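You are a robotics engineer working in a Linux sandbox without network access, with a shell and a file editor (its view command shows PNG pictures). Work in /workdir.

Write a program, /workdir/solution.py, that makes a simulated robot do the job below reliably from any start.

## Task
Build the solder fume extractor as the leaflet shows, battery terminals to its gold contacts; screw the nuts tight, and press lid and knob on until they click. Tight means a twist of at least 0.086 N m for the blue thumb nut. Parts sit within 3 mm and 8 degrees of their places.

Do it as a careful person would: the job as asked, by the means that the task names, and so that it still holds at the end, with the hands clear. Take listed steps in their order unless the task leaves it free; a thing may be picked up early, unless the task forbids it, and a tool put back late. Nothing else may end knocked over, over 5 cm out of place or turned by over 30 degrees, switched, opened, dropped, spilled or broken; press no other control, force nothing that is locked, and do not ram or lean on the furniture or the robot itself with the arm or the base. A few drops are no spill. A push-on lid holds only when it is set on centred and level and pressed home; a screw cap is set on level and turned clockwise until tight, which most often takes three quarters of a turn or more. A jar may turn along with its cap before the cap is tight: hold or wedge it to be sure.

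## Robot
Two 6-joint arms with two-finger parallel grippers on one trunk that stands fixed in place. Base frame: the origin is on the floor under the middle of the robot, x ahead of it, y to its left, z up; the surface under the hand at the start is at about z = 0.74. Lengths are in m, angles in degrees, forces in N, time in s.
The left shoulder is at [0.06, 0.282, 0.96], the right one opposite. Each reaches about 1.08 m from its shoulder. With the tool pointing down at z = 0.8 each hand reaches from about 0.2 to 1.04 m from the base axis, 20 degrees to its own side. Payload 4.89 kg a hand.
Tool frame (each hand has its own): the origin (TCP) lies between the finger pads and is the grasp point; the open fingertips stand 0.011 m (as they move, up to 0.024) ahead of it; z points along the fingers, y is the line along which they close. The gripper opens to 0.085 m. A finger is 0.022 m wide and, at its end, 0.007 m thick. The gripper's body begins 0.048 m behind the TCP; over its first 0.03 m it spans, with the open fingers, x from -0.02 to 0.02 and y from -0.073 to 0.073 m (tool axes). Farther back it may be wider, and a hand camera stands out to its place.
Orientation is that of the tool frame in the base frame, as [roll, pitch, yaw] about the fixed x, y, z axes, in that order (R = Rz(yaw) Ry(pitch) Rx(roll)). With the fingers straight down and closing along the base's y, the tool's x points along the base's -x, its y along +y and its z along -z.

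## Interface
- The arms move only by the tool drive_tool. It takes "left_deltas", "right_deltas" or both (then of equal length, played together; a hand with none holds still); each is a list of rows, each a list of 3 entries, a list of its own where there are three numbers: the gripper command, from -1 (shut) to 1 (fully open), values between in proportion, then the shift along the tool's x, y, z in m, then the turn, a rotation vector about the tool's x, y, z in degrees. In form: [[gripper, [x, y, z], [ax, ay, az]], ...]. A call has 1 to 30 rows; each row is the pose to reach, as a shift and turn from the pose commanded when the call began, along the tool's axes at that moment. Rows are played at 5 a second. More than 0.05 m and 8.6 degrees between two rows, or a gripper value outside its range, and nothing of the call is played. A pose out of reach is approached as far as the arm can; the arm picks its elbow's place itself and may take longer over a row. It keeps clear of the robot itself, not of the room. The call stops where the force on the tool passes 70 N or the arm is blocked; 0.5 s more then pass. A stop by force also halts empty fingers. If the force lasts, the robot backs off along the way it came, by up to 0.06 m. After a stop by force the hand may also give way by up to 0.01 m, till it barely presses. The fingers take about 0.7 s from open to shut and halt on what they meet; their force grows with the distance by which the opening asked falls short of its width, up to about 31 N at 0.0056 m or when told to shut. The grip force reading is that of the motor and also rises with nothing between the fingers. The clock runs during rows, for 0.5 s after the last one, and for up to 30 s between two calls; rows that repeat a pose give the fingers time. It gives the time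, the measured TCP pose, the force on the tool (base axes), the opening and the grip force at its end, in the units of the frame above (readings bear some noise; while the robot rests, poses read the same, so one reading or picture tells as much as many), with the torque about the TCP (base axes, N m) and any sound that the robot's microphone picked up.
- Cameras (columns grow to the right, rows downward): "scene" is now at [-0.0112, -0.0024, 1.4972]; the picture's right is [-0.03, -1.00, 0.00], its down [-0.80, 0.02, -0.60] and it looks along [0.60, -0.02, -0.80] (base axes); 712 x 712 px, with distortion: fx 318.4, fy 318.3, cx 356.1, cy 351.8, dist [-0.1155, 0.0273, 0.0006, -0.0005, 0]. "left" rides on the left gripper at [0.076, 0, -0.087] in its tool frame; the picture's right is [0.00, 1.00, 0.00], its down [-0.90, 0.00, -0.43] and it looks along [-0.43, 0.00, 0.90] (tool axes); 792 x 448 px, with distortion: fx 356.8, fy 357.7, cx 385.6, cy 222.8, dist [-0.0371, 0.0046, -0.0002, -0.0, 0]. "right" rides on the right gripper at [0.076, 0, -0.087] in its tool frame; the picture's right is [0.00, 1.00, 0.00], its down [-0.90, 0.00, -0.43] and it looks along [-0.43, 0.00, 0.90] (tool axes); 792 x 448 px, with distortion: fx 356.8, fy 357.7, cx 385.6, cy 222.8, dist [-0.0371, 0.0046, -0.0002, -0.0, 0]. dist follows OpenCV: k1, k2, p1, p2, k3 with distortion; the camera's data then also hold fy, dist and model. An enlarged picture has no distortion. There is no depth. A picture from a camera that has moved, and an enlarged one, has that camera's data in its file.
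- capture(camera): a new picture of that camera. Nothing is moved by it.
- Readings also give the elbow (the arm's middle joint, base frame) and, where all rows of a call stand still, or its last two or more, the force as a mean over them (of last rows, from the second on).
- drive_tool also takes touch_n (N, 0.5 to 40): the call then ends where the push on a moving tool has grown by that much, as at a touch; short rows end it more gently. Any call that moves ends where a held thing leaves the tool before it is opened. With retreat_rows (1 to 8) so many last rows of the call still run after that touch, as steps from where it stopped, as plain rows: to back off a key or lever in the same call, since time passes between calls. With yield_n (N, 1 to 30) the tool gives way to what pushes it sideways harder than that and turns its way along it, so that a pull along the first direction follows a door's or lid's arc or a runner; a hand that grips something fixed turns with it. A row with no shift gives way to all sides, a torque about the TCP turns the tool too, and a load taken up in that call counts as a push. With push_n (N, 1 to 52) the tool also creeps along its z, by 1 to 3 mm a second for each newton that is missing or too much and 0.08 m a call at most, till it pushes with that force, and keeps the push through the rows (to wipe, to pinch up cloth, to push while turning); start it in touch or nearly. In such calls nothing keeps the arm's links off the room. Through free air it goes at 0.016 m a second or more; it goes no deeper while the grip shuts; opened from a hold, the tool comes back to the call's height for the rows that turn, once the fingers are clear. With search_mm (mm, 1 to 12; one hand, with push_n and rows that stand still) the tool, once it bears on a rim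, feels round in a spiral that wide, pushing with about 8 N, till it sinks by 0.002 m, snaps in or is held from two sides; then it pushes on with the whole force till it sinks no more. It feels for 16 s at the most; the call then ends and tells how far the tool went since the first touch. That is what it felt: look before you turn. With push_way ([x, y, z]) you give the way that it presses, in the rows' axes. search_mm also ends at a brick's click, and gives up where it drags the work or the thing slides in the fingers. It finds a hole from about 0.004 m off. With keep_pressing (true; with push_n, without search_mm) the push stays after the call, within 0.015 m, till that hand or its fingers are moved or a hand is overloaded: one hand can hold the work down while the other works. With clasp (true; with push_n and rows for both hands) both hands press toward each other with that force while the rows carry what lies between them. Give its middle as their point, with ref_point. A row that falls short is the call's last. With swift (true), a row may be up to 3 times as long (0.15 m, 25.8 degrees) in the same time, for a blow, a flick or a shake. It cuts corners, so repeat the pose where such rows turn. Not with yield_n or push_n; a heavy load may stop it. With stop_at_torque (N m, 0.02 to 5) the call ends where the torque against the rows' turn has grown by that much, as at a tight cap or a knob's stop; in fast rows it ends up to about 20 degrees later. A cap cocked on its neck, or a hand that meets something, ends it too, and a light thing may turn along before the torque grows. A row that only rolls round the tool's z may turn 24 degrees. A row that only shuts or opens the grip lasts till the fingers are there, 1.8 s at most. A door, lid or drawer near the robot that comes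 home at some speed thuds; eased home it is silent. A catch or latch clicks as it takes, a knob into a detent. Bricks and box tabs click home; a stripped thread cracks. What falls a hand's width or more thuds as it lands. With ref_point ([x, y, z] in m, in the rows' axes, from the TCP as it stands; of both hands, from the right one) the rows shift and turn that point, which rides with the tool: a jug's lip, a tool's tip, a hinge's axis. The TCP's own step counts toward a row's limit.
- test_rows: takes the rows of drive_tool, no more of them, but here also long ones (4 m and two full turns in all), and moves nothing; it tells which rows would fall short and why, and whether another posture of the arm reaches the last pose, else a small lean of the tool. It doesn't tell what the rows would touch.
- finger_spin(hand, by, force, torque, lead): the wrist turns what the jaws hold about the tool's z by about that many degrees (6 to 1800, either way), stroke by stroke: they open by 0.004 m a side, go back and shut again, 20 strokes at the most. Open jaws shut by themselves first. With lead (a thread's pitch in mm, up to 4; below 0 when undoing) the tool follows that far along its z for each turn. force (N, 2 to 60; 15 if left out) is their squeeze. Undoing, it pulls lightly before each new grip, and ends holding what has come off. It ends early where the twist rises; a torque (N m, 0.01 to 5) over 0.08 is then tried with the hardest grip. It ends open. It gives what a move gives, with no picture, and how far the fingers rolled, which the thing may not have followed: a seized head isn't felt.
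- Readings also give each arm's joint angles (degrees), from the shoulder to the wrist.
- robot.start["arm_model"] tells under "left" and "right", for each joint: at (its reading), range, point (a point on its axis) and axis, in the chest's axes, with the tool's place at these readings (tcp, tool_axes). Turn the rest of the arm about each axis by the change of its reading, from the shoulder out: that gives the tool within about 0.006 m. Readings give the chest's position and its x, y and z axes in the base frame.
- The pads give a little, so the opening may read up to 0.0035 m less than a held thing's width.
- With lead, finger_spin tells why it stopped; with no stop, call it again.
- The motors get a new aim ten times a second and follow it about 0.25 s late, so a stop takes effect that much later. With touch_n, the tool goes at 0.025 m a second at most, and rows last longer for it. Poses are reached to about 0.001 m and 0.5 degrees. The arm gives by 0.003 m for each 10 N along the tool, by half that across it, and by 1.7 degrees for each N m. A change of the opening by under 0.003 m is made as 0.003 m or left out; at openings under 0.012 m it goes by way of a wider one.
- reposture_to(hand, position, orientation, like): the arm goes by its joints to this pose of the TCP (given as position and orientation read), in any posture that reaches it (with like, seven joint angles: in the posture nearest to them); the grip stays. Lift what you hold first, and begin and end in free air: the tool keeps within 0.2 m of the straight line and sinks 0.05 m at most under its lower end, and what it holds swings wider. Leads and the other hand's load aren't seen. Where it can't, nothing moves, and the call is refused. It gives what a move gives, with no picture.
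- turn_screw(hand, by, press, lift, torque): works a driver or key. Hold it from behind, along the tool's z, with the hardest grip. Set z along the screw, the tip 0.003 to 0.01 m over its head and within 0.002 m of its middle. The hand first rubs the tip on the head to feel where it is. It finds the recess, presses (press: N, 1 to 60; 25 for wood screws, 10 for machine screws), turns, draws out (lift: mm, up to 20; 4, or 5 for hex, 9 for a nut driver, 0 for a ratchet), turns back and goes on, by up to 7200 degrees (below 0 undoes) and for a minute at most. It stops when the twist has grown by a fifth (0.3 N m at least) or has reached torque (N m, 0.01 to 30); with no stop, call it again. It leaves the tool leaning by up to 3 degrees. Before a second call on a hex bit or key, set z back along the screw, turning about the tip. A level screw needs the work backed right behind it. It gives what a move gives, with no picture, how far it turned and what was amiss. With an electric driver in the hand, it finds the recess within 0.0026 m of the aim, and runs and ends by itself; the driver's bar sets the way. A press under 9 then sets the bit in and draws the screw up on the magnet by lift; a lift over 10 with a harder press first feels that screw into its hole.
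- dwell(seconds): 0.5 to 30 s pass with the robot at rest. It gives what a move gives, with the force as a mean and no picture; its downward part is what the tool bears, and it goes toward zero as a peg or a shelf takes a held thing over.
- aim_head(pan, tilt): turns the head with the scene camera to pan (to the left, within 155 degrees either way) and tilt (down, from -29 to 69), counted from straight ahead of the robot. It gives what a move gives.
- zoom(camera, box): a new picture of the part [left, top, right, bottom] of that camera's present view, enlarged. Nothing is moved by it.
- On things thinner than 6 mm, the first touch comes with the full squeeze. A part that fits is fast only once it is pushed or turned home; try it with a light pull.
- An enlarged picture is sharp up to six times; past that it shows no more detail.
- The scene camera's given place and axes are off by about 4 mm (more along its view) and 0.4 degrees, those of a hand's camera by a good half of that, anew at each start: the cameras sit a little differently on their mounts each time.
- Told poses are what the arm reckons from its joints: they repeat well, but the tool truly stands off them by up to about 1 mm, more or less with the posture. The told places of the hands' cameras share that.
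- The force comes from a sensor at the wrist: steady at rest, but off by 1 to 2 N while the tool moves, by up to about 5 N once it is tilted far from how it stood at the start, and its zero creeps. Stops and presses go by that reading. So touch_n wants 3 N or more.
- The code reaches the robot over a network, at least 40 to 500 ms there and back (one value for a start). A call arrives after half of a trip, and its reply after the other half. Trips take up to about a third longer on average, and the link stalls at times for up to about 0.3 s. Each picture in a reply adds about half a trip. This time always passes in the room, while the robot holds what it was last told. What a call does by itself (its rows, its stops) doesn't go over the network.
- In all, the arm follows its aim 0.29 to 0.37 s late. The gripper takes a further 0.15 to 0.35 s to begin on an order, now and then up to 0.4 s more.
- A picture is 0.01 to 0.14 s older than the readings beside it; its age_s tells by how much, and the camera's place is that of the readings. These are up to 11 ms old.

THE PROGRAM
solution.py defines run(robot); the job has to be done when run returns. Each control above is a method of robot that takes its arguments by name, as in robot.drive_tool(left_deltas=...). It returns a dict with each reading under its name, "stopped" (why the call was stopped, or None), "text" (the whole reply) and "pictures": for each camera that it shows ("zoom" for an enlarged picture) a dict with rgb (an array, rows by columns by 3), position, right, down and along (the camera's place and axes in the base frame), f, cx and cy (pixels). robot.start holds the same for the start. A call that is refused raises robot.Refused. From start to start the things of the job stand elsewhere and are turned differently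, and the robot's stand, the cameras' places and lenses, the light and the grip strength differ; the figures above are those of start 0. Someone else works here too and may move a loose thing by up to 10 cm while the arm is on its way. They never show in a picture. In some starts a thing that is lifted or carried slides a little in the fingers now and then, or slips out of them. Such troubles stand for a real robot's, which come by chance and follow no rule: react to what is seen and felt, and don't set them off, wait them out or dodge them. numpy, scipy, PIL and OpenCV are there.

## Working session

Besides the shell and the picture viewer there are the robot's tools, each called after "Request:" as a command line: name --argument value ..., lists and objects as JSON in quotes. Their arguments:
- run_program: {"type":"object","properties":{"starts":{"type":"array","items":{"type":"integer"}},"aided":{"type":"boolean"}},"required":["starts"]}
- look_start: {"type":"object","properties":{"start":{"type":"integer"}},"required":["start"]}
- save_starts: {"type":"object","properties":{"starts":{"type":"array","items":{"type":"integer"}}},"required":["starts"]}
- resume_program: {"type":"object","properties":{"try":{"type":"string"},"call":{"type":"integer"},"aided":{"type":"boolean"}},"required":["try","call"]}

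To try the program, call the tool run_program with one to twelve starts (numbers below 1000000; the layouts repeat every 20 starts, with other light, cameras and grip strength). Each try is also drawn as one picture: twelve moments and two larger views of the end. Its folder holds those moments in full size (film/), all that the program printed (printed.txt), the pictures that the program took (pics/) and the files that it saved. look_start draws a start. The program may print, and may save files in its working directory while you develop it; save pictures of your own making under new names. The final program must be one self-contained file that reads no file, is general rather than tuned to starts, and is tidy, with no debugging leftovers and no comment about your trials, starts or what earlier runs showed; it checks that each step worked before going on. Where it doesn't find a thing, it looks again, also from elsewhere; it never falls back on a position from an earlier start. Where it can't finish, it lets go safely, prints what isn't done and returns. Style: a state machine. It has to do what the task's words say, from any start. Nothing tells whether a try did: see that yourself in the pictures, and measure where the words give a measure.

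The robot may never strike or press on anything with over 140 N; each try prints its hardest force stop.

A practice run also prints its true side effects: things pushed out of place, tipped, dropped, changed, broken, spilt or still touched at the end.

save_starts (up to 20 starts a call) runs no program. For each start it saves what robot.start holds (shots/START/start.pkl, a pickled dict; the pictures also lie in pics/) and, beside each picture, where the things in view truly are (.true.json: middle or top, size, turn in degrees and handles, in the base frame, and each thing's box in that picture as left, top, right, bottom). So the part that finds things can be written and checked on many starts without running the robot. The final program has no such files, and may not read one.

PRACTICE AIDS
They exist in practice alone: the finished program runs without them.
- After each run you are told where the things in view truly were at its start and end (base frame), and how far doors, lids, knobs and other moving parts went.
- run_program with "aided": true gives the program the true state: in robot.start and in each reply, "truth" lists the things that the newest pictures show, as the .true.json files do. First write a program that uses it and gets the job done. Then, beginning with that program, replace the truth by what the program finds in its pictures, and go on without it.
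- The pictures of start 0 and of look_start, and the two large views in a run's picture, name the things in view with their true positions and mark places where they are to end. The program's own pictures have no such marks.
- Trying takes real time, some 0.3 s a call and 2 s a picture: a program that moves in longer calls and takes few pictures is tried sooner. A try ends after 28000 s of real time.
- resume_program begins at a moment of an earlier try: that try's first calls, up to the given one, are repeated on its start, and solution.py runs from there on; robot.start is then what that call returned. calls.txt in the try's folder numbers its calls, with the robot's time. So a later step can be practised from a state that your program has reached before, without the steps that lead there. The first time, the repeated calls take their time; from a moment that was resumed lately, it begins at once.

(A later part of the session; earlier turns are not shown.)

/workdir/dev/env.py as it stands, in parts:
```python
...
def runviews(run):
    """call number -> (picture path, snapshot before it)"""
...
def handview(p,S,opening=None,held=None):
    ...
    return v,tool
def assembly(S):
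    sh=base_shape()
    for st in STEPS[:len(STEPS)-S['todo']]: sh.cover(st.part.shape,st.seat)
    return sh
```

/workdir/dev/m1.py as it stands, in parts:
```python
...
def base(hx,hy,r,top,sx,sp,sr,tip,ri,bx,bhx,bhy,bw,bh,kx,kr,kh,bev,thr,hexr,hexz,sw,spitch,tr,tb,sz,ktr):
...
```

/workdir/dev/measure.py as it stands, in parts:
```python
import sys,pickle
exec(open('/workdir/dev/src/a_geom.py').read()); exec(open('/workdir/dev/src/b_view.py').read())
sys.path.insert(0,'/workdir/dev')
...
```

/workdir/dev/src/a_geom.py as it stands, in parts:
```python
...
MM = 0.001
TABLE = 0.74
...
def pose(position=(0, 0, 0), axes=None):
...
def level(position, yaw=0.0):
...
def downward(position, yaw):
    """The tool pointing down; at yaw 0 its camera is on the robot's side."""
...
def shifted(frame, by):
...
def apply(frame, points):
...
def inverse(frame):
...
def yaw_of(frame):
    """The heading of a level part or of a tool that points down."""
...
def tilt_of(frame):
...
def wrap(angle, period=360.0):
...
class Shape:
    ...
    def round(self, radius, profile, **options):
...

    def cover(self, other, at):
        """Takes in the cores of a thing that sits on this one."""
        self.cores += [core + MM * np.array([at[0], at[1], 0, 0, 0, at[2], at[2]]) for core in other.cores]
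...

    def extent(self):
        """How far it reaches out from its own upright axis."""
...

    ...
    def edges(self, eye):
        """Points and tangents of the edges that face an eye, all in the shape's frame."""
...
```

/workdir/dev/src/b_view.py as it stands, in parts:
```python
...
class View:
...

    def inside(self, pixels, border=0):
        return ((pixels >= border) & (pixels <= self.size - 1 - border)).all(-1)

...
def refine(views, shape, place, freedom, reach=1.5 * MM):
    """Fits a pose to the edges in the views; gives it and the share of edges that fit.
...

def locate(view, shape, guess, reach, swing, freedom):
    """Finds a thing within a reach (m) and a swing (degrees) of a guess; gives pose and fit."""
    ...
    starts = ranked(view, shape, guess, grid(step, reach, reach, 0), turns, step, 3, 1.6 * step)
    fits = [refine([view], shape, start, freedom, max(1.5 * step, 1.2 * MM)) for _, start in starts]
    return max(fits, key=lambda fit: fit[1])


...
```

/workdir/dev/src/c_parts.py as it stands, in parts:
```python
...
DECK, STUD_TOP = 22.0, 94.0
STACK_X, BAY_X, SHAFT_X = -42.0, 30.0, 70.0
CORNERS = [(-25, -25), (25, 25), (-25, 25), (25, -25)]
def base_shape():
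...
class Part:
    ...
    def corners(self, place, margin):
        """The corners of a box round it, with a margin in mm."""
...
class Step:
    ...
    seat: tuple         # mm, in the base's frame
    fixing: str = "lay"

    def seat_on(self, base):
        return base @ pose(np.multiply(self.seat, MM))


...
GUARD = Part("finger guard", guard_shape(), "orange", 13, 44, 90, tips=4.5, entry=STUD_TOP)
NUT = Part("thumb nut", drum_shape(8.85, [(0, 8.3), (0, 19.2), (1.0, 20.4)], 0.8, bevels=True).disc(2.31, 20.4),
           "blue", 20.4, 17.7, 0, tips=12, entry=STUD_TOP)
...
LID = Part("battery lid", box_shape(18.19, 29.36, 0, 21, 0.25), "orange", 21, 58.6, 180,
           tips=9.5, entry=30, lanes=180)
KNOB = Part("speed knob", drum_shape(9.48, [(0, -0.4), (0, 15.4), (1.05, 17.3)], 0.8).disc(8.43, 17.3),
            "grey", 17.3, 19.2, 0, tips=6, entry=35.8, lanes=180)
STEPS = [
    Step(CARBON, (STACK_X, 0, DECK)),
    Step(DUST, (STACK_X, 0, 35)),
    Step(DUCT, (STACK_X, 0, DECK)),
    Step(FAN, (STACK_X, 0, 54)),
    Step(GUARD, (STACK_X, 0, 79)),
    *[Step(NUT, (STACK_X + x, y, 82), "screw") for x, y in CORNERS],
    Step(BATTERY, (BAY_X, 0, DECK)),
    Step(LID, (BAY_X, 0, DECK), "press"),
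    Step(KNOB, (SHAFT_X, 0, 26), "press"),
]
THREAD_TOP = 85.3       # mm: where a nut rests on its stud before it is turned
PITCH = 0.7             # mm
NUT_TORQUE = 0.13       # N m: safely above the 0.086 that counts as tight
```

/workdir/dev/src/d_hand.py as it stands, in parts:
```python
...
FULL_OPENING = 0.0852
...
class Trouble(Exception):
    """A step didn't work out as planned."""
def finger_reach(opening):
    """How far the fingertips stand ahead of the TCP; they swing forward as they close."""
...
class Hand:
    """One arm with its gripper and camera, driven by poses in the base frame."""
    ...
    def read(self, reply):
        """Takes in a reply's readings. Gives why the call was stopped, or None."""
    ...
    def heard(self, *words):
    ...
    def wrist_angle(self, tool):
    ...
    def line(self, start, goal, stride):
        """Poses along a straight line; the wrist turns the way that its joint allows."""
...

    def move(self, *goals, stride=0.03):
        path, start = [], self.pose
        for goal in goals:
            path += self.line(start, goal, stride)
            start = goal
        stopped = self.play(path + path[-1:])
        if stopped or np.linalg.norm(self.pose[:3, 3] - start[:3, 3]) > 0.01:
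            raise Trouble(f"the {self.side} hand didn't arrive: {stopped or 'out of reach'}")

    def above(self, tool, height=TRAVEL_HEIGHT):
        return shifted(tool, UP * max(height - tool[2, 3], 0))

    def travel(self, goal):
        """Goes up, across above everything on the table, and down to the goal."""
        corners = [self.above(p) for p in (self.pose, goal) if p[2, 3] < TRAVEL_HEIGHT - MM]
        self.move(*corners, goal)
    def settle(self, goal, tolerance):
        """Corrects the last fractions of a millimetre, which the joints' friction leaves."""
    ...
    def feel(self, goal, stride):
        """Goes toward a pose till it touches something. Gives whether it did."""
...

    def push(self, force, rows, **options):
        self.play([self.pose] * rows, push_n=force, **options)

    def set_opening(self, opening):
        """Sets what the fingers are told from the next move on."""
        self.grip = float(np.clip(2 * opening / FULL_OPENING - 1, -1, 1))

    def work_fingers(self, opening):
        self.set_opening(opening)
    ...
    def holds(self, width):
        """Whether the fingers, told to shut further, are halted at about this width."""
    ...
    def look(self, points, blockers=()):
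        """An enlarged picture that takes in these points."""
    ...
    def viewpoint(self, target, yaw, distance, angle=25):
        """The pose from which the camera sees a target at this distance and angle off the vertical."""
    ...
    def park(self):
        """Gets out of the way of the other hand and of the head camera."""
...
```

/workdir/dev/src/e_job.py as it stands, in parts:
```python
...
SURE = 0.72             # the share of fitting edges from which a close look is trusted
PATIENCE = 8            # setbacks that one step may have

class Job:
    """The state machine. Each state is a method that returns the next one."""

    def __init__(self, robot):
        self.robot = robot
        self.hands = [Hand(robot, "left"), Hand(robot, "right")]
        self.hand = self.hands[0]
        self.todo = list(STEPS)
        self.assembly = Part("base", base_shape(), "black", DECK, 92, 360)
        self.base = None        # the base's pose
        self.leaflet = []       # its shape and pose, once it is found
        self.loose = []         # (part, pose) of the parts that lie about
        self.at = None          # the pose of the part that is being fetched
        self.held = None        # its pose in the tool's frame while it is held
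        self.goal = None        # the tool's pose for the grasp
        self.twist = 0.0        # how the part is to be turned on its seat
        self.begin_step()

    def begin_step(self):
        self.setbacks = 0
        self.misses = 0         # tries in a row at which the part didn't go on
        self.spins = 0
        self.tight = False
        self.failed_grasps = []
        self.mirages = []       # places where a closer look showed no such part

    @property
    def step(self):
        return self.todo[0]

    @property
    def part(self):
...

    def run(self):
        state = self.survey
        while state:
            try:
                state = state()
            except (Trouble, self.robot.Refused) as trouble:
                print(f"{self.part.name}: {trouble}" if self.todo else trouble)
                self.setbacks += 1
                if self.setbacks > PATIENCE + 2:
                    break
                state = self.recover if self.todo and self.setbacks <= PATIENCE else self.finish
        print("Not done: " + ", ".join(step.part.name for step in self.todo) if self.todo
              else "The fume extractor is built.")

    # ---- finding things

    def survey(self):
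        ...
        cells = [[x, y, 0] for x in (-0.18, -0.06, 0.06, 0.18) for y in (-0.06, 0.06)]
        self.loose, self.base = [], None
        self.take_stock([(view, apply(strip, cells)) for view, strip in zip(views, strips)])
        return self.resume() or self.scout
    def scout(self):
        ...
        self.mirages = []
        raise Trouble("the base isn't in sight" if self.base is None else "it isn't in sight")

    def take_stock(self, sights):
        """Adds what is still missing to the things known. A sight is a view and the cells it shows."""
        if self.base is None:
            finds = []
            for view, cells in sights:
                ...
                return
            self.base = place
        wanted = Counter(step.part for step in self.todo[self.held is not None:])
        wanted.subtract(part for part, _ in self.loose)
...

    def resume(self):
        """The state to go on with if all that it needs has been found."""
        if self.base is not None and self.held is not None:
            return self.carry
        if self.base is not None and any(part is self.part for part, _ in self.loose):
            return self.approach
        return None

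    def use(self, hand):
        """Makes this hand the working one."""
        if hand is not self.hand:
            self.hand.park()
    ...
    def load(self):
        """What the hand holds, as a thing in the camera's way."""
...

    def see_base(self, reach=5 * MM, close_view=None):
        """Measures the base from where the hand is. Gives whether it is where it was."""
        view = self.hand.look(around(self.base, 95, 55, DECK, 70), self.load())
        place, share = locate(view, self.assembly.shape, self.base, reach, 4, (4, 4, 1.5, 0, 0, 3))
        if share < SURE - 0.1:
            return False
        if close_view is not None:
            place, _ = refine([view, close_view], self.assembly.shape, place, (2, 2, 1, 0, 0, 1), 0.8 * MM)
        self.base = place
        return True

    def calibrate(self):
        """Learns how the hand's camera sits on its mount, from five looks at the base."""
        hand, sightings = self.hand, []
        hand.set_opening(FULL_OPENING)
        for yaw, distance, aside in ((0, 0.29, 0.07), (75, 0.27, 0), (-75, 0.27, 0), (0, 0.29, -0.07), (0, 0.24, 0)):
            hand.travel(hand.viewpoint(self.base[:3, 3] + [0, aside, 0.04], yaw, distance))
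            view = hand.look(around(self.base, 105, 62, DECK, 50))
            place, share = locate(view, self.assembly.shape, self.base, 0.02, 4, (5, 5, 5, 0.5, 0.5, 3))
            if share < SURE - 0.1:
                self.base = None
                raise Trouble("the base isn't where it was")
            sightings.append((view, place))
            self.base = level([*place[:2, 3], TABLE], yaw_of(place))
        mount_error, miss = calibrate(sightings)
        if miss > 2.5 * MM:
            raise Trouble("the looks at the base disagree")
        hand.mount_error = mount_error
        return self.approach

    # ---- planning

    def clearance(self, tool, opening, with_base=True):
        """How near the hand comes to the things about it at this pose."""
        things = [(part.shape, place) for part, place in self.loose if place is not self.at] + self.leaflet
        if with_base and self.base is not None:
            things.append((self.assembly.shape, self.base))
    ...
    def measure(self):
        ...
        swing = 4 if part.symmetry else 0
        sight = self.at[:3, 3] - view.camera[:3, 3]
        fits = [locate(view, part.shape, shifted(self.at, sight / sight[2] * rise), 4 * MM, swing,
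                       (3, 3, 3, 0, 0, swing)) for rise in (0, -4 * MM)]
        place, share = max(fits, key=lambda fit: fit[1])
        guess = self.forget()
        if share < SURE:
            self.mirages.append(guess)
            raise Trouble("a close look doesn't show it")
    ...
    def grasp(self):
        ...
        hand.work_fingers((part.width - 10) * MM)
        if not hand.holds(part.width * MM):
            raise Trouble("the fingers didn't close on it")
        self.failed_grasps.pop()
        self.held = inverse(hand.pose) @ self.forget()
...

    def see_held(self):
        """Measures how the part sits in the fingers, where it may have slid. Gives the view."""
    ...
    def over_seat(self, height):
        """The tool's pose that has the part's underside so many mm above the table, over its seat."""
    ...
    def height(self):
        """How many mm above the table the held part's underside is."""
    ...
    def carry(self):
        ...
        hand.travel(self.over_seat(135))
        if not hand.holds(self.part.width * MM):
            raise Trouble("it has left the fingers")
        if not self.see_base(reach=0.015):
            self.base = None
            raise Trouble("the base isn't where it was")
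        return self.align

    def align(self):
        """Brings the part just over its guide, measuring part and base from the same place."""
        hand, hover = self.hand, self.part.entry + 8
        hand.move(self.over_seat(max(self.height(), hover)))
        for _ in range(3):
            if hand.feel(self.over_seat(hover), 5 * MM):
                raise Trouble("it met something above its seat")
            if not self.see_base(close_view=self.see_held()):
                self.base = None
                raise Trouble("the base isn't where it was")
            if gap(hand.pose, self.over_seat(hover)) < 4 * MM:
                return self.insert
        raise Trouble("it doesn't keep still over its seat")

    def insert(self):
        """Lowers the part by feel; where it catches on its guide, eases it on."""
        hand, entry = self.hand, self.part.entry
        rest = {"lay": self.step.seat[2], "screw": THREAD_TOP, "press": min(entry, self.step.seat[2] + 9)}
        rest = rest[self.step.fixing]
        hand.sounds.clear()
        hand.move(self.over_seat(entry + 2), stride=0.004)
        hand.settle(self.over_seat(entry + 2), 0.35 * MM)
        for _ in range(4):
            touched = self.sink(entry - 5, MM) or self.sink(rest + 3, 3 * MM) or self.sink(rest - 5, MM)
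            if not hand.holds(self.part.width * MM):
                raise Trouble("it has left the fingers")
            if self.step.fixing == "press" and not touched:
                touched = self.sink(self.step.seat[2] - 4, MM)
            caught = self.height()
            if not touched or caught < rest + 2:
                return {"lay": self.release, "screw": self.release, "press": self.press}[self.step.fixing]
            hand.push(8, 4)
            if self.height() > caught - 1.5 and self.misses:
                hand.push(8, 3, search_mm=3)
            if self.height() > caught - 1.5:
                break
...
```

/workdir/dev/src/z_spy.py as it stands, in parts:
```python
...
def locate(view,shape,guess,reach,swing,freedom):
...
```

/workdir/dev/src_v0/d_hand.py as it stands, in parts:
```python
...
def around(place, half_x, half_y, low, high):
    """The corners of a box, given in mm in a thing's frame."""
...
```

View /workdir/dev/v/a.png

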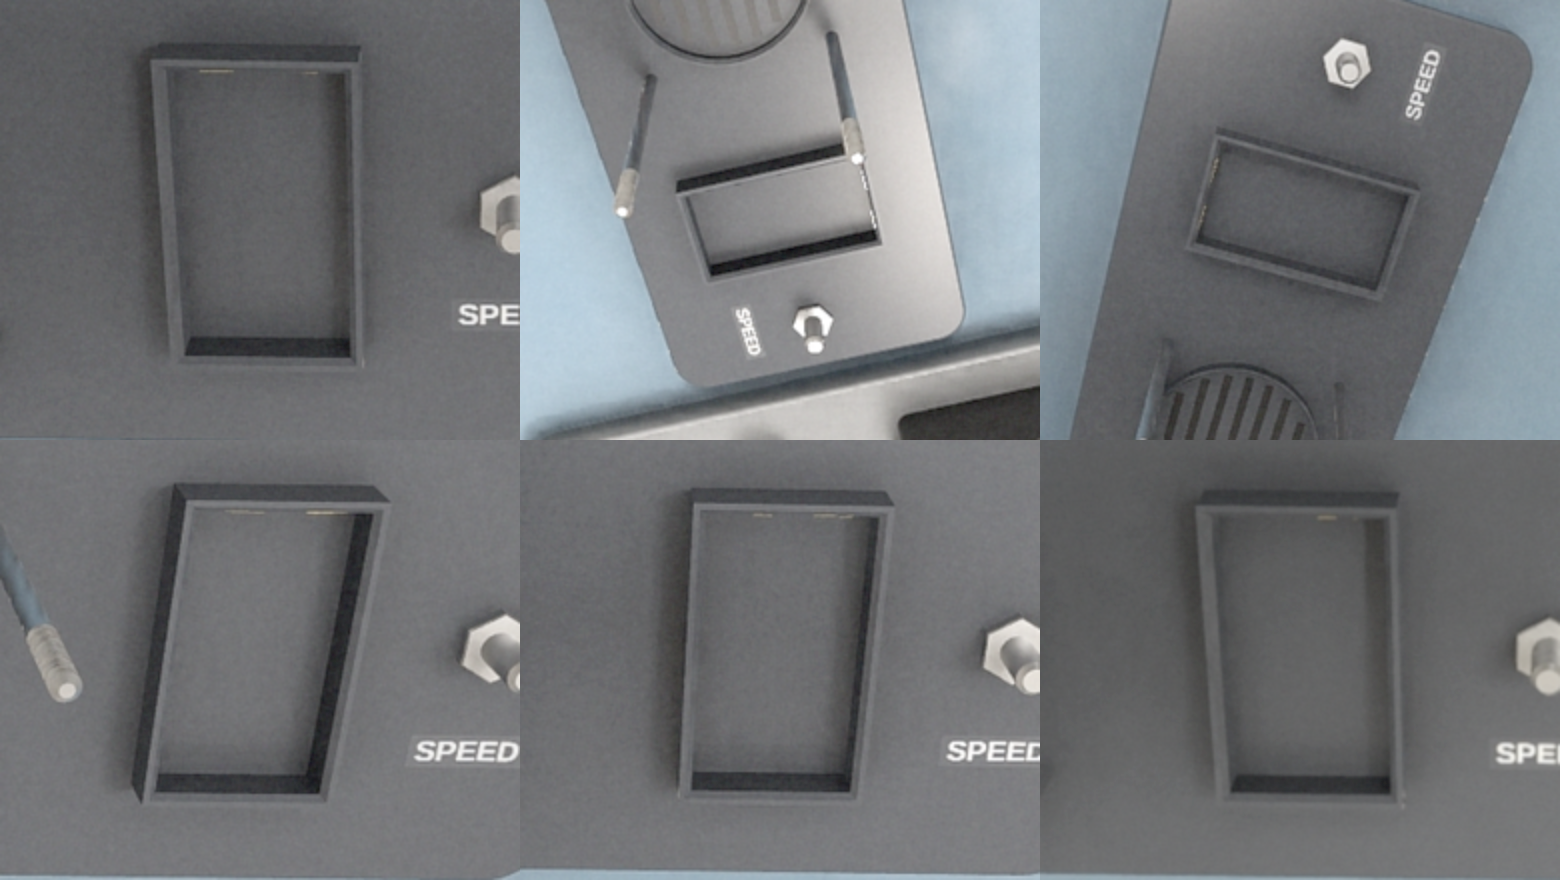

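```bash
cd /workdir/dev; python3 - <<'E'
import re
s=open('src/a_geom.py').read()
old=s[s.index('    def cover(self, other, at):'):s.index('    def extent(self):')]
new='''    def cover(self, other, at, with_edges):
        """Takes in a thing that sits on this one."""
        x, y, z = np.multiply(at, MM)
        self.cores += [core + [x, y, 0, 0, 0, z, z] for core in other.cores]
        if with_edges:
            self.posts += [post + [x, y, 0, 0, 0, z, z] for post in other.posts]
            self.rims = np.vstack([self.rims, other.rims + [x, y, z, *[0] * 11]])

'''
s=s.replace(old,new)
open('src/a_geom.py','w').write(s)
s=open('env.py').read()
s=s[:s.index('def assembly(S):')]+'''def assembly(S,edges=True):
    sh=base_shape()
    for st in STEPS[:len(STEPS)-S['todo']]: sh.cover(st.part.shape,st.seat,edges or st.fixing=='screw')
    return sh
'''
open('env.py','w').write(s)
E
cat > t_b3.py <<'E'
exec(open('env.py').read())
import re
run=sys.argv[1]
R=runviews(run)
for l in open(f'../runs/{run}/log.txt'):
    m=re.match(r'\s+locate (\d+) (see_base|calibrate)',l)
    if not m: continue
    c=int(m.group(1)); p,S=R[c]
    if S['d']['base'] is None or c>560: continue
    if int(sys.argv[2])>c: continue
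    v,tool=handview(p,S)
    b=S['d']['base']; g=level([*b[:2,3],TABLE],yaw_of(b))
    t=time.time()
    pl,s=locate(v,assembly(S),g,0.008 if m.group(2)=='see_base' else 0.02,4,(4,4,0.5,0,0,3))
    n=len(v.edges(assembly(S,False),pl)[0])
    p2,s2=refine([v],assembly(S,False),pl,(.5,.5,.3,0,0,.3),0.8*MM)
    print(c,S['side'][0],S['state'][:6],S['todo'],'|',re.sub(r'\[ *-?0\. +-?0\. +','[',l[l.index('['):l.index('off')]),'|',np.round(pl[:3,3]*1000,1),'%.1f %.2f'%(yaw_of(pl),s),'|',np.round((p2-pl)[:3,3]*1000,1),'%.1f %.2f'%(yaw_of(p2)-yaw_of(pl),s2),n,'%.1fs'%(time.time()-t))
E
OMP_NUM_THREADS=1 python3 t_b3.py 010_start32 0
```

```text
14 r calibr 12 | [641.8 -17.2 741.7] [-0.3  0.2 88.8] 0.94  | [641.9 -17.1 741.3] 89.0 0.88 | [-0.1  0.   0.2] 0.0 0.88 676 0.5s
16 r calibr 12 | [645.4 -15.9 741.5] [-0.6 -0.1 88.8] 0.86  | [645.6 -14.8 739.7] 88.6 0.81 | [ 0.1  0.1 -0.2] -0.1 0.81 758 0.4s
18 r calibr 12 | [639.3 -14.4 741.2] [ 0.1  0.1 88.9] 0.92  | [639.4 -14.4 741.1] 88.9 0.92 | [-0.   0.   0.1] 0.0 0.92 767 0.4s
20 r calibr 12 | [641.9 -17.3 741.1] [-0.3  0.2 88.9] 0.97  | [642.4 -16.8 740.1] 89.0 0.92 | [ 0.  0. -0.] -0.0 0.93 716 0.5s
22 r calibr 12 | [641.9 -16.6 741.5] [-0.3  0.2 88.9] 0.95  | [642.1 -16.4 741. ] 89.0 0.88 | [-0.   0.   0.1] 0.0 0.89 708 0.5s
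32 r carry 12 | [642.7 -13.9 740.3] [89.] 0.97  | [642.7 -13.9 740.3] 89.0 0.97 | [-0. -0.  0.] 0.0 0.97 615 0.5s
36 r align 12 | [642.3 -14.  740.3] [89.] 0.98  | [642.3 -14.  740.3] 89.0 0.98 | [-0. -0.  0.] 0.0 0.98 299 0.4s
46 r verify 12 | [642.4 -14.1 740.3] [89.] 0.74  | [642.4 -14.1 740.3] 89.0 0.74 | [-0. -0.  0.] -0.0 0.74 710 0.5s
70 r carry 11 | [642.3 -14.1 740.3] [89.] 0.96  | [642.3 -14.  740.3] 89.0 0.76 | [-0.  -0.   0.1] 0.0 0.96 406 0.5s
74 r align 11 | [642.2 -13.8 740.1] [89.] 0.94  | [642.2 -13.8 740. ] 89.0 0.85 | [ 0. -0.  0.] 0.0 0.94 312 0.5s
80 r verify 11 | [642.4 -14.  740.3] [89.] 0.93  | [642.4 -14.  740.2] 89.0 0.79 | [-0. -0.  0.] 0.0 0.93 501 0.6s
84 l calibr 10 | [644.1 -15.  735.3] [-0.  -0.5 89.1] 0.78  | [643.5 -14.9 737.3] 89.4 0.56 | [ 0.3 -0.1 -1.1] -0.2 0.77 480 0.5s
86 l calibr 10 | [643.4 -12.6 735. ] [-0.1 -0.1 89. ] 0.80  | [642.9 -15.  738.5] 89.3 0.67 | [ 0.1  0.5 -0.7] -0.0 0.74 551 0.5s
88 l calibr 10 | [641.7 -16.5 735.4] [-0.1 -0.3 89.1] 0.92  | [641.4 -16.3 735.7] 89.0 0.91 | [ 0.1 -0.3 -0.3] 0.0 0.92 555 0.4s
90 l calibr 10 | [643.9 -15.1 735.9] [ 0.1 -0.1 89.1] 0.95  | [642.5 -15.2 738.5] 89.1 0.57 | [-0.  -0.  -0.1] -0.1 0.50 506 0.5s
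92 l calibr 10 | [643.2 -15.6 736.7] [-0.5  0.  88.7] 0.76  | [643.1 -14.5 737. ] 89.1 0.64 | [ 0.1 -0.  -0.2] -0.1 0.54 503 0.5s
102 l carry 10 | [642.1 -14.2 739.4] [89.2] 0.93  | [642.  -14.1 739.3] 89.1 0.89 | [ 0.  -0.1  0.1] 0.1 0.93 359 0.5s
106 l align 10 | [641.9 -14.3 739.9] [89.2] 0.95  | [641.9 -14.1 739.6] 89.0 0.94 | [ 0.  -0.2  0.3] 0.1 0.95 291 0.5s
121 l align 10 | [641.9 -14.  739.7] [89.2] 0.94  | [641.9 -13.8 739.4] 89.1 0.93 | [ 0.  -0.1  0.2] 0.1 0.95 283 0.5s
133 l verify 10 | [642.2 -14.2 739.7] [89.2] 0.88  | [642.2 -14.2 739.7] 89.2 0.71 | [ 0. -0. -0.] 0.0 0.88 511 0.5s
144 l carry 9 | [642.1 -14.2 739.5] [89.2] 0.93  | [641.9 -14.3 739.6] 89.1 0.86 | [ 0.1  0.  -0.1] 0.1 0.93 357 0.6s
148 l align 9 | [642.  -14.3 739.8] [89.2] 0.97  | [641.8 -14.3 740. ] 89.1 0.98 | [ 0.2  0.1 -0.1] 0.1 0.97 295 0.5s
156 l verify 9 | [642.1 -14.1 739.7] [89.2] 0.92  | [641.8 -14.1 739.9] 89.0 0.74 | [ 0.2  0.1 -0.1] 0.2 0.93 482 0.6s
167 l carry 8 | [641.9 -14.1 739.7] [89.2] 0.91  | [641.7 -14.2 739.9] 89.1 0.81 | [ 0.1  0.1 -0.2] 0.1 0.91 360 0.6s
171 l align 8 | [642.2 -14.2 739.6] [89.1] 0.92  | [642.  -14.6 740.3] 89.2 0.81 | [ 0.2  0.4 -0.6] -0.1 0.92 312 0.6s
179 l verify 8 | [642.1 -14.2 739.7] [89.2] 0.92  | [642.  -14.2 739.8] 89.1 0.61 | [ 0.1  0.  -0.1] 0.1 0.92 463 0.7s
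190 l carry 7 | [642.  -14.2 739.5] [89.2] 0.93  | [641.5 -14.6 740.1] 89.0 0.83 | [ 0.4  0.4 -0.4] 0.2 0.93 546 0.9s
194 l align 7 | [642.2 -14.1 739.6] [89.2] 0.95  | [641.8 -14.6 740.1] 88.9 0.83 | [ 0.4  0.5 -0.4] 0.2 0.95 469 0.9s
206 l verify 7 | [642.4 -14.6 739.5] [89.2] 0.90  | [642.  -15.1 740.1] 88.9 0.85 | [ 0.4  0.4 -0.5] 0.2 0.90 480 0.8s
219 l verify 7 | [642.4 -14.6 739.5] [89.2] 0.84  | [642.1 -15.3 740.2] 89.2 0.76 | [ 0.3  0.6 -0.5] 0.0 0.84 482 0.9s
229 l verify 7 | [642.4 -14.6 739.6] [89.2] 0.87  | [642.3 -15.3 740.1] 89.3 0.74 | [ 0.1  0.7 -0.4] -0.1 0.87 482 0.8s
240 l carry 6 | [642.4 -14.4 739.5] [89.2] 0.92  | [642.  -14.8 740.4] 89.3 0.79 | [ 0.3  0.4 -0.7] -0.0 0.92 366 0.8s
244 l align 6 | [642.2 -14.6 739.5] [89.3] 0.94  | [642.  -14.7 739.9] 89.2 0.78 | [ 0.2  0.1 -0.3] 0.1 0.94 336 0.8s
252 l verify 6 | [642.3 -14.6 739.6] [89.4] 0.88  | [642.  -14.9 740.2] 89.4 0.77 | [ 0.3  0.4 -0.6] -0.0 0.88 360 0.8s
262 l verify 6 | [641.6 -14.3 739.4] [89.2] 0.86  | [641.2 -14.7 740.2] 89.2 0.81 | [ 0.3  0.4 -0.6] -0.0 0.87 406 0.8s
273 l verify 6 | [641.5 -14.2 739.7] [89.1] 0.85  | [641.2 -14.5 740.4] 89.1 0.80 | [ 0.3  0.4 -0.6] -0.0 0.85 407 0.9s
284 l carry 5 | [641.3 -14.2 739.7] [89.1] 0.91  | [641.  -14.7 740.4] 89.0 0.71 | [ 0.1  0.3 -0.5] -0.1 0.89 620 1.0s
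288 l align 5 | [641.4 -14.  739.6] [89.1] 0.97  | [641.3 -14.1 739.7] 89.1 0.80 | [ 0.   0.1 -0.2] -0.1 0.94 695 0.9s
300 l verify 5 | [641.1 -14.  739.4] [89.] 0.87  | [640.6 -14.5 740.2] 88.9 0.70 | [ 0.2  0.3 -0.5] -0.0 0.87 756 1.0s
314 l verify 5 | [641.1 -13.9 739.6] [88.9] 0.86  | [640.7 -14.5 740.4] 88.9 0.74 | [ 0.2  0.4 -0.5] -0.1 0.85 793 1.0s
327 l verify 5 | [641.1 -13.9 739.6] [88.8] 0.86  | [640.7 -14.5 740.4] 88.8 0.74 | [ 0.1  0.4 -0.5] -0.1 0.84 792 1.0s
338 l carry 4 | [640.7 -14.1 739.7] [88.7] 0.94  | [640.8 -14.1 739.6] 88.7 0.74 | [ 0.1  0.1 -0.2] 0.0 0.89 979 1.1s
342 l align 4 | [640.7 -14.  739.8] [88.8] 0.93  | [640.7 -14.1 740. ] 88.7 0.70 | [ 0.1  0.2 -0.4] 0.0 0.90 940 1.1s
349 l verify 4 | [640.9 -14.4 739.6] [88.7] 0.87  | [640.9 -14.6 740. ] 88.7 0.72 | [ 0.1  0.3 -0.6] 0.0 0.87 981 1.1s
359 l verify 4 | [641.4 -14.  739.6] [88.9] 0.88  | [641.4 -13.9 739.5] 88.9 0.73 | [ 0.1  0.1 -0.2] 0.0 0.88 979 1.1s
373 l verify 4 | [641.6 -13.9 739.8] [88.9] 0.86  | [641.6 -14.  739.9] 88.9 0.73 | [ 0.1  0.2 -0.3] 0.0 0.87 980 1.1s
385 r carry 3 | [642.6 -13.5 737.4] [88.8] 0.80  | [641.9 -13.3 739.9] 88.8 0.72 | [ 0.   0.2 -0.3] -0.0 0.85 864 1.0s
389 r align 3 | [641.1 -10.2 737. ] [88.3] 0.84  | [641.8 -13.6 740. ] 88.5 0.78 | [-0.1  0.6 -0.4] 0.2 0.87 562 1.0s
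400 r align 3 | [641.4  -9.9 737. ] [88.4] 0.88  | [641.8 -13.1 740.1] 88.7 0.85 | [-0.   0.3 -0.3] 0.0 0.91 565 1.0s
414 r align 3 | [641.2 -10.6 736.5] [88.6] 0.85  | [641.4 -14.1 739.9] 88.9 0.81 | [-0.   0.3 -0.3] 0.0 0.89 565 1.0s
427 r align 3 | [641.2 -11.2 736.6] [88.2] 0.84  | [641.7 -14.6 739.8] 88.4 0.77 | [-0.2  0.5 -0.4] 0.2 0.89 568 1.0s
441 r carry 3 | [641.4 -16.1 737.8] [88.3] 0.72  | [641.2 -16.3 740.4] 88.7 0.73 | [-0.   0.6 -0.5] 0.0 0.87 773 1.1s
445 r align 3 | [640.8 -12.  736.3] [88.5] 0.92  | [641.4 -16.1 740. ] 88.2 0.77 | [-0.3  0.5 -0.3] 0.4 0.81 559 0.9s
448 r align 3 | [640.4 -12.7 736.7] [88.2] 0.89  | [641.  -15.9 739.8] 88.6 0.81 | [-0.1  0.4 -0.4] 0.1 0.91 567 1.0s
461 r carry 3 | [641.5 -16.5 737.4] [88.9] 0.76  | [640.9 -16.2 739.7] 88.8 0.72 | [-0.   0.1 -0.2] 0.0 0.87 831 1.1s
465 r align 3 | [640.3 -12.9 736.7] [88.4] 0.92  | [640.9 -16.6 740.1] 88.7 0.78 | [-0.1  0.5 -0.4] 0.1 0.88 560 1.0s
468 r align 3 | [642.7 -13.3 737.1] [90.2] 0.83  | [640.6 -15.9 739.7] 88.8 0.81 | [ 0.   0.2 -0.2] -0.0 0.90 568 1.0s
481 r carry 3 | [641.3 -17.2 737.4] [89.1] 0.77  | [640.8 -16.9 739.7] 89.1 0.72 | [-0.   0.1 -0.1] 0.0 0.88 829 1.1s
485 r align 3 | [640.4 -13.8 737.4] [88.8] 0.90  | [640.8 -16.8 740. ] 88.9 0.80 | [-0.1  0.5 -0.4] 0.1 0.87 555 1.0s
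494 r verify 3 | [641.4 -15.1 737.5] [89.2] 0.78  | [640.8 -17.  740.2] 89.0 0.75 | [-0.   0.5 -0.5] 0.1 0.80 837 1.0s
506 r carry 2 | [641.4 -18.1 737.3] [89.1] 0.79  | [640.8 -16.8 739.6] 89.3 0.70 | [ 0.   0.  -0.2] -0.1 0.85 769 1.1s
510 r align 2 | [641.2 -19.8 742.7] [89.3] 0.94  | [641.3 -17.  739.8] 88.4 0.82 | [-0.3  0.4 -0.3] 0.3 0.75 469 1.1s
539 l carry 2 | [665.9 -51.8 735.6] [179.8] 0.39  | [653.9 -66.1 740.2] -179.2 0.29 | [-0.1 -0.  -0. ] 0.0 0.26 408 1.0s
549 l carry 2 | [639.9 -20.3 737.5] [90.] 0.65  | [639.8 -16.4 740. ] 89.1 0.71 | [-0.1  0.6 -0.5] 0.1 0.85 925 1.2s
554 l carry 2 | [640.3 -16.8 739.4] [89.2] 0.87  | [640.3 -16.8 739.3] 89.3 0.76 | [ 0.1  0.  -0.1] -0.0 0.88 556 1.0s
558 l align 2 | [640.2 -17.6 739.7] [89.2] 0.85  | [640.3 -17.6 739.8] 89.3 0.71 | [-0.1  0.  -0.1] -0.0 0.84 246 0.9s
```

```bash
cd /workdir/dev; cp -r src src_v1; python3 - <<'E'
s=open('src/d_hand.py').read()
old=s[s.index('    def move(self, *goals'):s.index('    def above(self')]
new='''    def move(self, *goals, stride=0.03):
        """Goes through free air from goal to goal."""
        for route in (goals, goals[-1:]):
            path, start = [], self.pose
            for goal in route:
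                path += self.line(start, goal, stride)
                start = goal
            stopped = self.play(path + path[-1:])
            if stopped:
                raise Trouble(f"the {self.side} hand was stopped: {stopped}")
            if np.linalg.norm(self.pose[:3, 3] - start[:3, 3]) < 3 * MM:
                return
        raise Trouble(f"the {self.side} hand doesn't get there")

'''
s=s.replace(old,new)
old=s[s.index('    def push(self'):s.index('    def set_opening')]
new='''    def push(self, force, rows, **options):
        """Presses along the tool for so many rows; the push lasts after the call."""
        self.play([self.pose] * rows, push_n=force, **options)

    def relax(self):
        self.push(2, 8)

'''
s=s.replace(old,new)
open('src/d_hand.py','w').write(s)

s=open('src/c_parts.py').read()
s=s.replace('''    fixing: str = "lay"
''','''    fixing: str = "lay"
    proud: float = 0    # mm by which it rests above its seat until it is screwed or pressed home
''')
s=s.replace('''    Step(GUARD, (STACK_X, 0, 79)),
    *[Step(NUT, (STACK_X + x, y, 82), "screw") for x, y in CORNERS],''','''    Step(GUARD, (STACK_X, 0, 79.3)),
    *[Step(NUT, (STACK_X + x, y, 82.2), "screw", proud=3.6) for x, y in CORNERS],''')
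s=s.replace('''    Step(LID, (BAY_X, 0, DECK), "press"),
    Step(KNOB, (SHAFT_X, 0, 26), "press"),''','''    Step(LID, (BAY_X, 0, DECK), "press", proud=2),
    Step(KNOB, (SHAFT_X, 0, 26), "press", proud=9),''')
s=s.replace('''THREAD_TOP = 85.3       # mm: where a nut rests on its stud before it is turned
''','')
open('src/c_parts.py','w').write(s)

s=open('src/e_job.py').read()
def sub(a,b,new):
    global s
    i=s.index(a); j=s.index(b,i) if b else len(s)
    s=s[:i]+new+s[j:]
sub('    def __init__(self, robot):','    @property','''    def __init__(self, robot):
        self.robot = robot
        self.hands = [Hand(robot, "left"), Hand(robot, "right")]
        self.hand = self.hands[0]
        self.todo = list(STEPS)
        self.assembly = Part("base", base_shape(), "black", DECK, 92, 360)
        self.rigid = base_shape()   # the assembly's edges that have no play
        self.base = None            # the base's pose
        self.base_lost = True       # whether that pose has to be found anew
        self.leaflet = []           # its shape and pose, once it is found
        self.loose = []             # (part, pose) of the parts that lie about
        self.at = None              # the pose in which the present part last rested
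        self.held = None            # its pose in the tool's frame while it is held
        self.goal = None            # the tool's pose for the grasp
        self.twist = 0.0            # how the part is to be turned on its seat
        self.begin_step()

    def begin_step(self):
        self.placed = False         # whether the part has been let go on its seat
        self.home = False           # whether it has clicked or become tight
        self.setbacks = 0
        self.misses = 0             # tries in a row at which it didn't go on
        self.fixings = 0            # tries at screwing or pressing it home
        self.rolled = 0.0           # degrees by which it has been screwed on
        self.failed_grasps = []
        self.mirages = []           # places where a closer look showed no such part

''')
sub('    def run(self):','    # ---- finding','''    def run(self):
        state = self.survey
        while state:
            try:
                state = state()
            except (Trouble, self.robot.Refused) as trouble:
                print(f"{self.part.name}: {trouble}" if self.todo else trouble)
                self.setbacks += 1
                if self.setbacks > PATIENCE + 3:
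                    break
                state = self.recover if self.todo and self.setbacks <= PATIENCE else self.finish
        print("Not done: " + ", ".join(step.part.name for step in self.todo) if self.todo
              else "The fume extractor is built.")

''')
s=s.replace("self.loose, self.base = [], None\n","self.loose = []\n")
s=s.replace('''raise Trouble("the base isn't in sight" if self.base is None else "it isn't in sight")''','''raise Trouble("the base isn't in sight" if self.base_lost else "it isn't in sight")''')
s=s.replace('''        if self.base is None:
            finds = []''','''        if self.base_lost:
            finds = []''')
s=s.replace('''            self.base = place
        wanted = Counter(step.part for step in self.todo[self.held is not None:])''','''            self.base, self.base_lost = level([*place[:2, 3], TABLE], yaw_of(place)), False
        wanted = Counter(step.part for step in self.todo[self.held is not None or self.placed:])''')
sub('    def resume(self):','    def use(self','''    def resume(self):
        """The state to go on with if all that it needs has been found."""
        if self.base_lost:
            return None
        if self.held is not None:
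            return self.carry
        if self.placed:
            return self.verify
        return self.approach if any(part is self.part for part, _ in self.loose) else None

''')
sub('    def see_base(self','    # ---- planning','''    def see_base(self, reach=5 * MM, close_view=None):
        """Measures the base from where the hand is."""
        view = self.hand.look(around(self.base, 95, 55, DECK, 70), self.load())
        guess = level([*self.base[:2, 3], TABLE], yaw_of(self.base))
        play = (0.5, 0.5, 0.3, 0, 0, 0.3)
        place, _ = locate(view, self.assembly.shape, guess, reach, 4, (4, 4, 0.5, 0, 0, 3))
        place, share = refine([view], self.rigid, place, play, 0.8 * MM)
        self.base_lost = share < FAIR
        if self.base_lost:
            raise Trouble("the base isn't where it was")
        if close_view is not None:
            place, _ = refine([view, close_view], self.rigid, place, play, 0.8 * MM)
        self.base = place

    def calibrate(self):
        """Learns how the hand's camera sits on its mount, from five looks at the base."""
        hand, sightings, freedom = self.hand, [], (5, 5, 5, 0.5, 0.5, 3)
        hand.set_opening(FULL_OPENING)
        for yaw, distance, aside in ((0, 0.29, 0.07), (75, 0.27, 0), (-75, 0.27, 0), (0, 0.29, -0.07),
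                                     (0, 0.24, 0)):
            hand.travel(hand.viewpoint(self.base[:3, 3] + [0, aside, 0.04], yaw, distance))
            view = hand.look(around(self.base, 105, 62, DECK, 50))
            place, share = best_of(locate(view, self.rigid, view.deeper(self.base, rise), 0.02, 4, freedom)
                                   for rise in (0, -4, 4))
            self.base_lost = share < FAIR
            if self.base_lost:
                raise Trouble("the base isn't where it was")
            sightings.append((view, place))
            self.base = level([*place[:2, 3], TABLE], yaw_of(place))
        mount_error, miss = calibrate(sightings)
        if miss > 2.5 * MM:
            raise Trouble("the looks at the base disagree")
        hand.mount_error = mount_error
        return self.approach

''')
s=s.replace('''        sight = self.at[:3, 3] - view.camera[:3, 3]
        fits = [locate(view, part.shape, shifted(self.at, sight / sight[2] * rise), 4 * MM, swing,
                       (3, 3, 3, 0, 0, swing)) for rise in (0, -4 * MM)]
        place, share = max(fits, key=lambda fit: fit[1])
''','''        place, share = best_of(locate(view, part.shape, view.deeper(self.at, rise), 4 * MM, swing,
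                                      (3, 3, 3, 0, 0, swing)) for rise in (0, -4, 4))
''')
s=s.replace('''        if share < SURE:
            self.mirages''','''        if share < SURE:
            self.mirages''')
s=s.replace("if share < SURE - 0.1:","if share < FAIR:")
s=s.replace('''PATIENCE = 8 ''','''FAIR = 0.62             # the same for a thing that is expected right there
PATIENCE = 8 ''')
sub('''        if not self.see_base(reach=0.015):''',None,'''        self.see_base(reach=0.015)
        return self.align

    def align(self):
        """Brings the part just over its guide, measuring part and base from the same place."""
        hand, hover = self.hand, self.part.entry + 8
        hand.move(self.over_seat(max(self.height(), hover)))
        for _ in range(3):
            if hand.feel(self.over_seat(hover), 5 * MM):
                raise Trouble("it met something above its seat")
            self.see_base(close_view=self.see_held())
            if gap(hand.pose, self.over_seat(hover)) < 4 * MM:
                return self.insert
        raise Trouble("it doesn't keep still over its seat")

    def insert(self):
        """Lowers the part by feel; where it catches on its guide, eases it on."""
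        hand, step, entry = self.hand, self.step, self.part.entry
        rest = step.seat[2] + step.proud
        hand.sounds.clear()
        if hand.feel(self.over_seat(entry + 2), 2 * MM):
            raise Trouble("it met something above its seat")
        hand.settle(self.over_seat(entry + 2), 0.35 * MM)
        for _ in range(4):
            touched = self.sink(entry - 5, MM) or self.sink(rest + 3, 3 * MM) or self.sink(step.seat[2] - 5, MM)
            self.check_hold()
            caught = self.height()
            if not touched or caught < rest + 2:
                return self.press if step.fixing == "press" else self.release
            hand.push(8, 4)
            if self.height() > caught - 1.5 and self.misses:
                hand.push(8, 3, search_mm=3)
            hand.relax()
            if self.height() > caught - 1.5:
                break
        return self.retry

    def sink(self, height, stride):
        """Lowers the part to this height, unless it touches before. Gives whether it did."""
        drop = (self.height() - height) * MM
        return drop > 0 and self.hand.feel(shifted(self.hand.pose, -UP * drop), stride)

    def retry(self):
        """Lifts a part that didn't go on, to line it up again."""
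        self.misses += 1
        self.hand.move(shifted(self.hand.pose, UP * (self.part.entry + 8 - self.height()) * MM), stride=0.005)
        if self.misses > 3:
            raise Trouble("it doesn't go on")
        return self.align

    def press(self):
        """Pushes the held part home till it clicks."""
        if self.misses:
            self.hand.push(PRESS[0], 3, search_mm=3)
        self.push_home()
        if not self.home:
            self.see_held()
        return self.release if self.home or self.height() < self.part.entry - 3 else self.retry

    def push_home(self):
        for force in PRESS:
            if not self.hand.heard("snap", "click"):
                self.hand.push(force, 12)
        self.hand.relax()
        self.home = self.hand.heard("snap", "click")

    def release(self):
        hand = self.hand
        hand.work_fingers((self.part.width + 8) * MM)
        self.at, self.held, self.placed = hand.pose @ self.held, None, True
        hand.move(hand.above(hand.pose, max(0.875, hand.pose[2, 3] + 0.03)), stride=0.015)
        return self.verify

    def see_placed(self):
        """Finds the part on its seat, if need be from other sides. Gives whether it is there."""
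        hand, part = self.hand, self.part
        swing = 3 if part.symmetry else 0
        for yaw in (None, 0, 70, -70):
            if yaw is not None:
                hand.set_opening(FULL_OPENING)
                hand.travel(hand.viewpoint(self.step.seat_on(self.base)[:3, 3], yaw, 0.21))
            elif gap(hand.pose, self.step.seat_on(self.base)) > 0.02:
                continue
            self.see_base(reach=8 * MM)
            seat = self.step.seat_on(self.base)
            view = hand.look(part.corners(seat, 12), [(self.assembly.shape, self.base)])
            play = 0.1 if part is NUT else 1
            fits = [locate(view, part.shape, shifted(seat, UP * rise * MM), play * 2 * MM, swing,
                           (play, play, 4, 1, 1, swing)) for rise in (0, 4, 9)]
            self.at, share = best_of(fits)
            if share > FAIR:
                return True
        return False

    def verify(self):
        """Looks whether the part sits as it should, and sends for what is still to be done to it."""
        step, part = self.step, self.part
        if not self.see_placed():
            self.placed = False
            raise Trouble("it isn't on its seat")
        off = inverse(step.seat_on(self.base)) @ self.at
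        if step.fixing != "lay" and not (self.home and (self.rolled > 1080 or off[2, 3] < 2 * MM)):
            self.fixings += 1
            if self.fixings > 4:
                raise Trouble("it doesn't go home")
            return self.screw if step.fixing == "screw" else self.tamp
        if step.fixing == "lay" and (np.abs(off[:3, 3]).max() > 2.5 * MM or tilt_of(off) > 5):
            self.placed = False
            self.loose.append((part, self.at))
            raise Trouble("it doesn't sit right")
        self.assembly.shape.cover(part.shape, step.seat, with_edges=True)
        self.rigid.cover(part.shape, step.seat, with_edges=step.fixing != "lay")
        self.todo.pop(0)
        self.begin_step()
        return (self.resume() or self.survey) if self.todo else self.finish

    def screw(self):
        """Takes the nut on its stud and turns it down till it is tight."""
        hand, opening = self.hand, (NUT.width + 9) * MM
        seat = self.step.seat_on(self.base)
        spot = [*seat[:2, 3], self.at[2, 3] + (NUT.tips + 1) * MM + finger_reach(NUT.width * MM)]
        goal = downward(spot, 90)
        hand.set_opening(opening)
        hand.move(shifted(goal, UP * 0.025))
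        if hand.feel(goal, 3 * MM):
            raise Trouble("a finger met something on the way down")
        hand.settle(goal, 0.35 * MM)
        for _ in range(3):
            reply = self.robot.finger_spin(hand=hand.side, by=1440, force=15, torque=NUT_TORQUE, lead=PITCH)
            stopped = hand.read(reply)
            self.rolled += reply["fingers rolled"]
            if stopped:
                break
        self.home = "torque" in (stopped or "")
        hand.work_fingers(opening)
        hand.move(shifted(hand.pose, UP * 0.03), stride=0.015)
        hand.move(downward(hand.pose[:3, 3], 0))
        return self.verify

    def tamp(self):
        """Presses a part that is on, but not home, with the tips of the shut fingers."""
        hand = self.hand
        goal = downward(apply(self.at, UP * self.part.height * MM) + UP * finger_reach(0), 0)
        goal = min((level(0, yaw_of(self.base) + yaw) @ pose(axes=goal[:3, :3]) for yaw in (0, 180)),
                   key=lambda axes: abs(hand.wrist_angle(shifted(axes, goal[:3, 3])))) + pose(goal[:3, 3]) - np.eye(4)
        hand.set_opening(0)
        hand.travel(shifted(goal, UP * 0.015))
        hand.feel(shifted(goal, -UP * 0.005), MM)
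        hand.sounds.clear()
        self.push_home()
        hand.move(hand.above(hand.pose, 0.875), stride=0.015)
        hand.work_fingers(FULL_OPENING)
        return self.verify

    # ---- setbacks and the end

    def recover(self):
        """Backs off after a setback and picks up the work from what is known."""
        hand = self.hand
        if self.held is not None and not hand.holds(self.part.width * MM):
            self.held = None
        if self.held is None:
            hand.work_fingers(hand.opening + 8 * MM)
        hand.move(hand.above(hand.pose), stride=0.015)
        near_by = self.base_lost and self.base is not None and self.setbacks % 2
        return self.resume() or (self.scout if near_by else self.survey)

    def finish(self):
        """Puts back what is still held and takes the hands away."""
        hand = self.hand
        if self.held is not None:
            goal, self.held = self.at @ inverse(self.held), None
            hand.travel(shifted(goal, UP * 0.03))
            hand.feel(shifted(goal, -UP * 0.01), 2 * MM)
            hand.work_fingers((self.part.width + 10) * MM)
        for hand in sorted(self.hands, key=lambda hand: hand is not self.hand):
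            hand.park()
        return None


def run(robot):
    Job(robot).run()
''')
sub('''        goal = downward(apply(self.at, UP * self.part.height''','''        hand.set_opening(0)''','''        spot = apply(self.at, UP * self.part.height * MM) + UP * finger_reach(0)
        goal = downward(spot, wrap(yaw_of(self.base), 180))
''')
s=s.replace('''        if not hand.holds(self.part.width * MM):
            raise Trouble("it has left the fingers")
        self.see_base(reach=0.015)''','''        self.check_hold()
        self.see_base(reach=0.015)''')
s=s.replace('''    def see_held(self):''','''    def check_hold(self):
        if not self.hand.holds(self.part.width * MM):
            raise Trouble("it has left the fingers")

    def see_held(self):''')
s=s.replace('''        if not hand.holds(part.width * MM):
            raise Trouble("it has left the fingers")
        view = hand.look(part.corners(hand.pose @ self.held, 9))''','''        self.check_hold()
        view = hand.look(part.corners(hand.pose @ self.held, 9))''')
open('src/e_job.py','w').write(s)

s=open('src/c_parts.py').read()
s=s.replace('''PITCH = 0.7 ''','''PRESS = (27, 38)        # N: the pushes that are tried for a click
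PITCH = 0.7 ''')
open('src/c_parts.py','w').write(s)
s=open('src/b_view.py').read()
s=s.replace('''    def inside(self, pixels''','''    def deeper(self, place, rise):
        """A pose moved along the line of sight till it is so many mm higher."""
        sight = place[:3, 3] - self.camera[:3, 3]
        return shifted(place, sight / sight[2] * rise * MM)

    def inside(self, pixels''')
s=s.replace('''def locate(view''','''def best_of(fits):
    return max(fits, key=lambda fit: fit[1])


def locate(view''')
s=s.replace('''    fits = [refine([view], shape, start, freedom, max(1.5 * step, 1.2 * MM)) for _, start in starts]
    return max(fits, key=lambda fit: fit[1])''','''    return best_of(refine([view], shape, start, freedom, max(1.5 * step, 1.2 * MM)) for _, start in starts)''')
open('src/b_view.py','w').write(s)
E
grep -n "fingers rolled" -r ../runs/006_start0/*.txt | head -3; grep -n "dust filter" ../runs/010_start32/log.txt | head -12 | cut -c1-220; sed -n '/^MEASURE dust/,+4p' ../runs/010_start32/log.txt | cut -c1-160
```

```text
../runs/006_start0/printed.txt:111:   # 167 296.8 finger_spin {'hand': 'left', 'by': 720, 'force': 15, 'torque': 0.12, 'lead': 0.7} [0.5008, -0.02, 0.8661] [-179.7, -0.1, 0.1] F [0.6, 0.7, 0.7] T [-0.09, 0.08, 0.01] 0.0269 ['fingers rolled: 720.0', 'strokes: 5']
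../runs/006_start0/printed.txt:113:   # 168 314.4 finger_spin {'hand': 'left', 'by': 720, 'force': 15, 'torque': 0.12, 'lead': 0.7} [0.5005, -0.0197, 0.8687] [-180.0, 0.5, -179.8] F [1.0, -0.2, 0.6] T [0.04, 0.12, 0.0] 0.0 ['fingers rolled: 0.0', 'strokes: 0', 'stopped: the grip shut on nothing']
../runs/006_start0/printed.txt:131:   # 193 388.0 finger_spin {'hand': 'left', 'by': 720, 'force': 15, 'torque': 0.12, 'lead': 0.7} [0.5702, -0.0098, 0.8615] [180.0, 0.5, 0.1] F [0.3, 0.0, 0.4] T [0.0, 0.06, 0.01] 0.0275 ['fingers rolled: 720.0', 'strokes: 5']
3:   base [643.5 -18.3 739. ] [-0.  -0.  88.5] [('battery lid', array([ 609., -280.]), 88), ('battery', array([ 610., -216.]), -92), ('fan duct', array([602., 235.]), 0), ('dust filter', array([ 718., -313.]), 0), ('fan'
38:APPROACH dust filter call 47 t 110 real 126
39:    search 49 dust filter [('0.99', '[ 715.4 -306.4  742.5] [ 0. -0. -0.]'), ('0.28', '[ 709.7 -315.9  738.7] [ 0. -0. -0.]')]
40:MEASURE dust filter call 49 t 116 real 130
41:   TRUTH 50 dust filter [0.687, -0.234, 0.751] -77.0 tilt 0
42:   TRUTH 51 dust filter [0.684, -0.227, 0.751] -77.0 tilt 0
46:RECOVER dust filter call 51 t 121 real 135
47:SURVEY dust filter call 53 t 126 real 137
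48:   base [644.1 -18.3 738.4] [-0.  -0.  88.5] [('battery lid', array([ 609., -280.]), 88), ('battery', array([ 610., -216.]), -92), ('fan duct', array([602., 235.]), -1), ('dust filter', array([ 688., -233.]), 0), ('fa
49:APPROACH dust filter call 60 t 131 real 179
50:    search 62 dust filter [('0.94', '[ 686.1 -227.3  742.4] [-0. -0. -0.]'), ('0.27', '[ 674.7 -229.4  741.2] [ 0. -0. -0.]')]
51:MEASURE dust filter call 62 t 167 real 193
MEASURE dust filter call 49 t 116 real 130
   TRUTH 50 dust filter [0.687, -0.234, 0.751] -77.0 tilt 0
   TRUTH 51 dust filter [0.684, -0.227, 0.751] -77.0 tilt 0
    locate 51 measure [ 719.4 -307.9  742.5] [ 0. -0. -0.] 0.04 off [ 4.1 -1.4 -0.1]
    locate 51 measure [ 714.9 -310.6  738.1] [ 0. -0. -0.] 0.02 off [-2.4 -4.1 -0.4]
MEASURE dust filter call 62 t 167 real 193
    locate 64 measure [ 685.6 -227.1  743.8] [-0. -0. -0.] 1.00 off [-0.6  0.2  1.5]
    locate 64 measure [ 685.6 -227.1  743.8] [-0. -0. -0.] 1.00 off [-2.4  0.2  5.4]
GRASP dust filter call 64 t 171 real 196
     # 66 175.5 right {'touch_n': 4} [0.6855, -0.2274, 0.771] [-179.9, 0.1, 179.8] F [0.5, -0.1, 0.3] 0.0605  []
```

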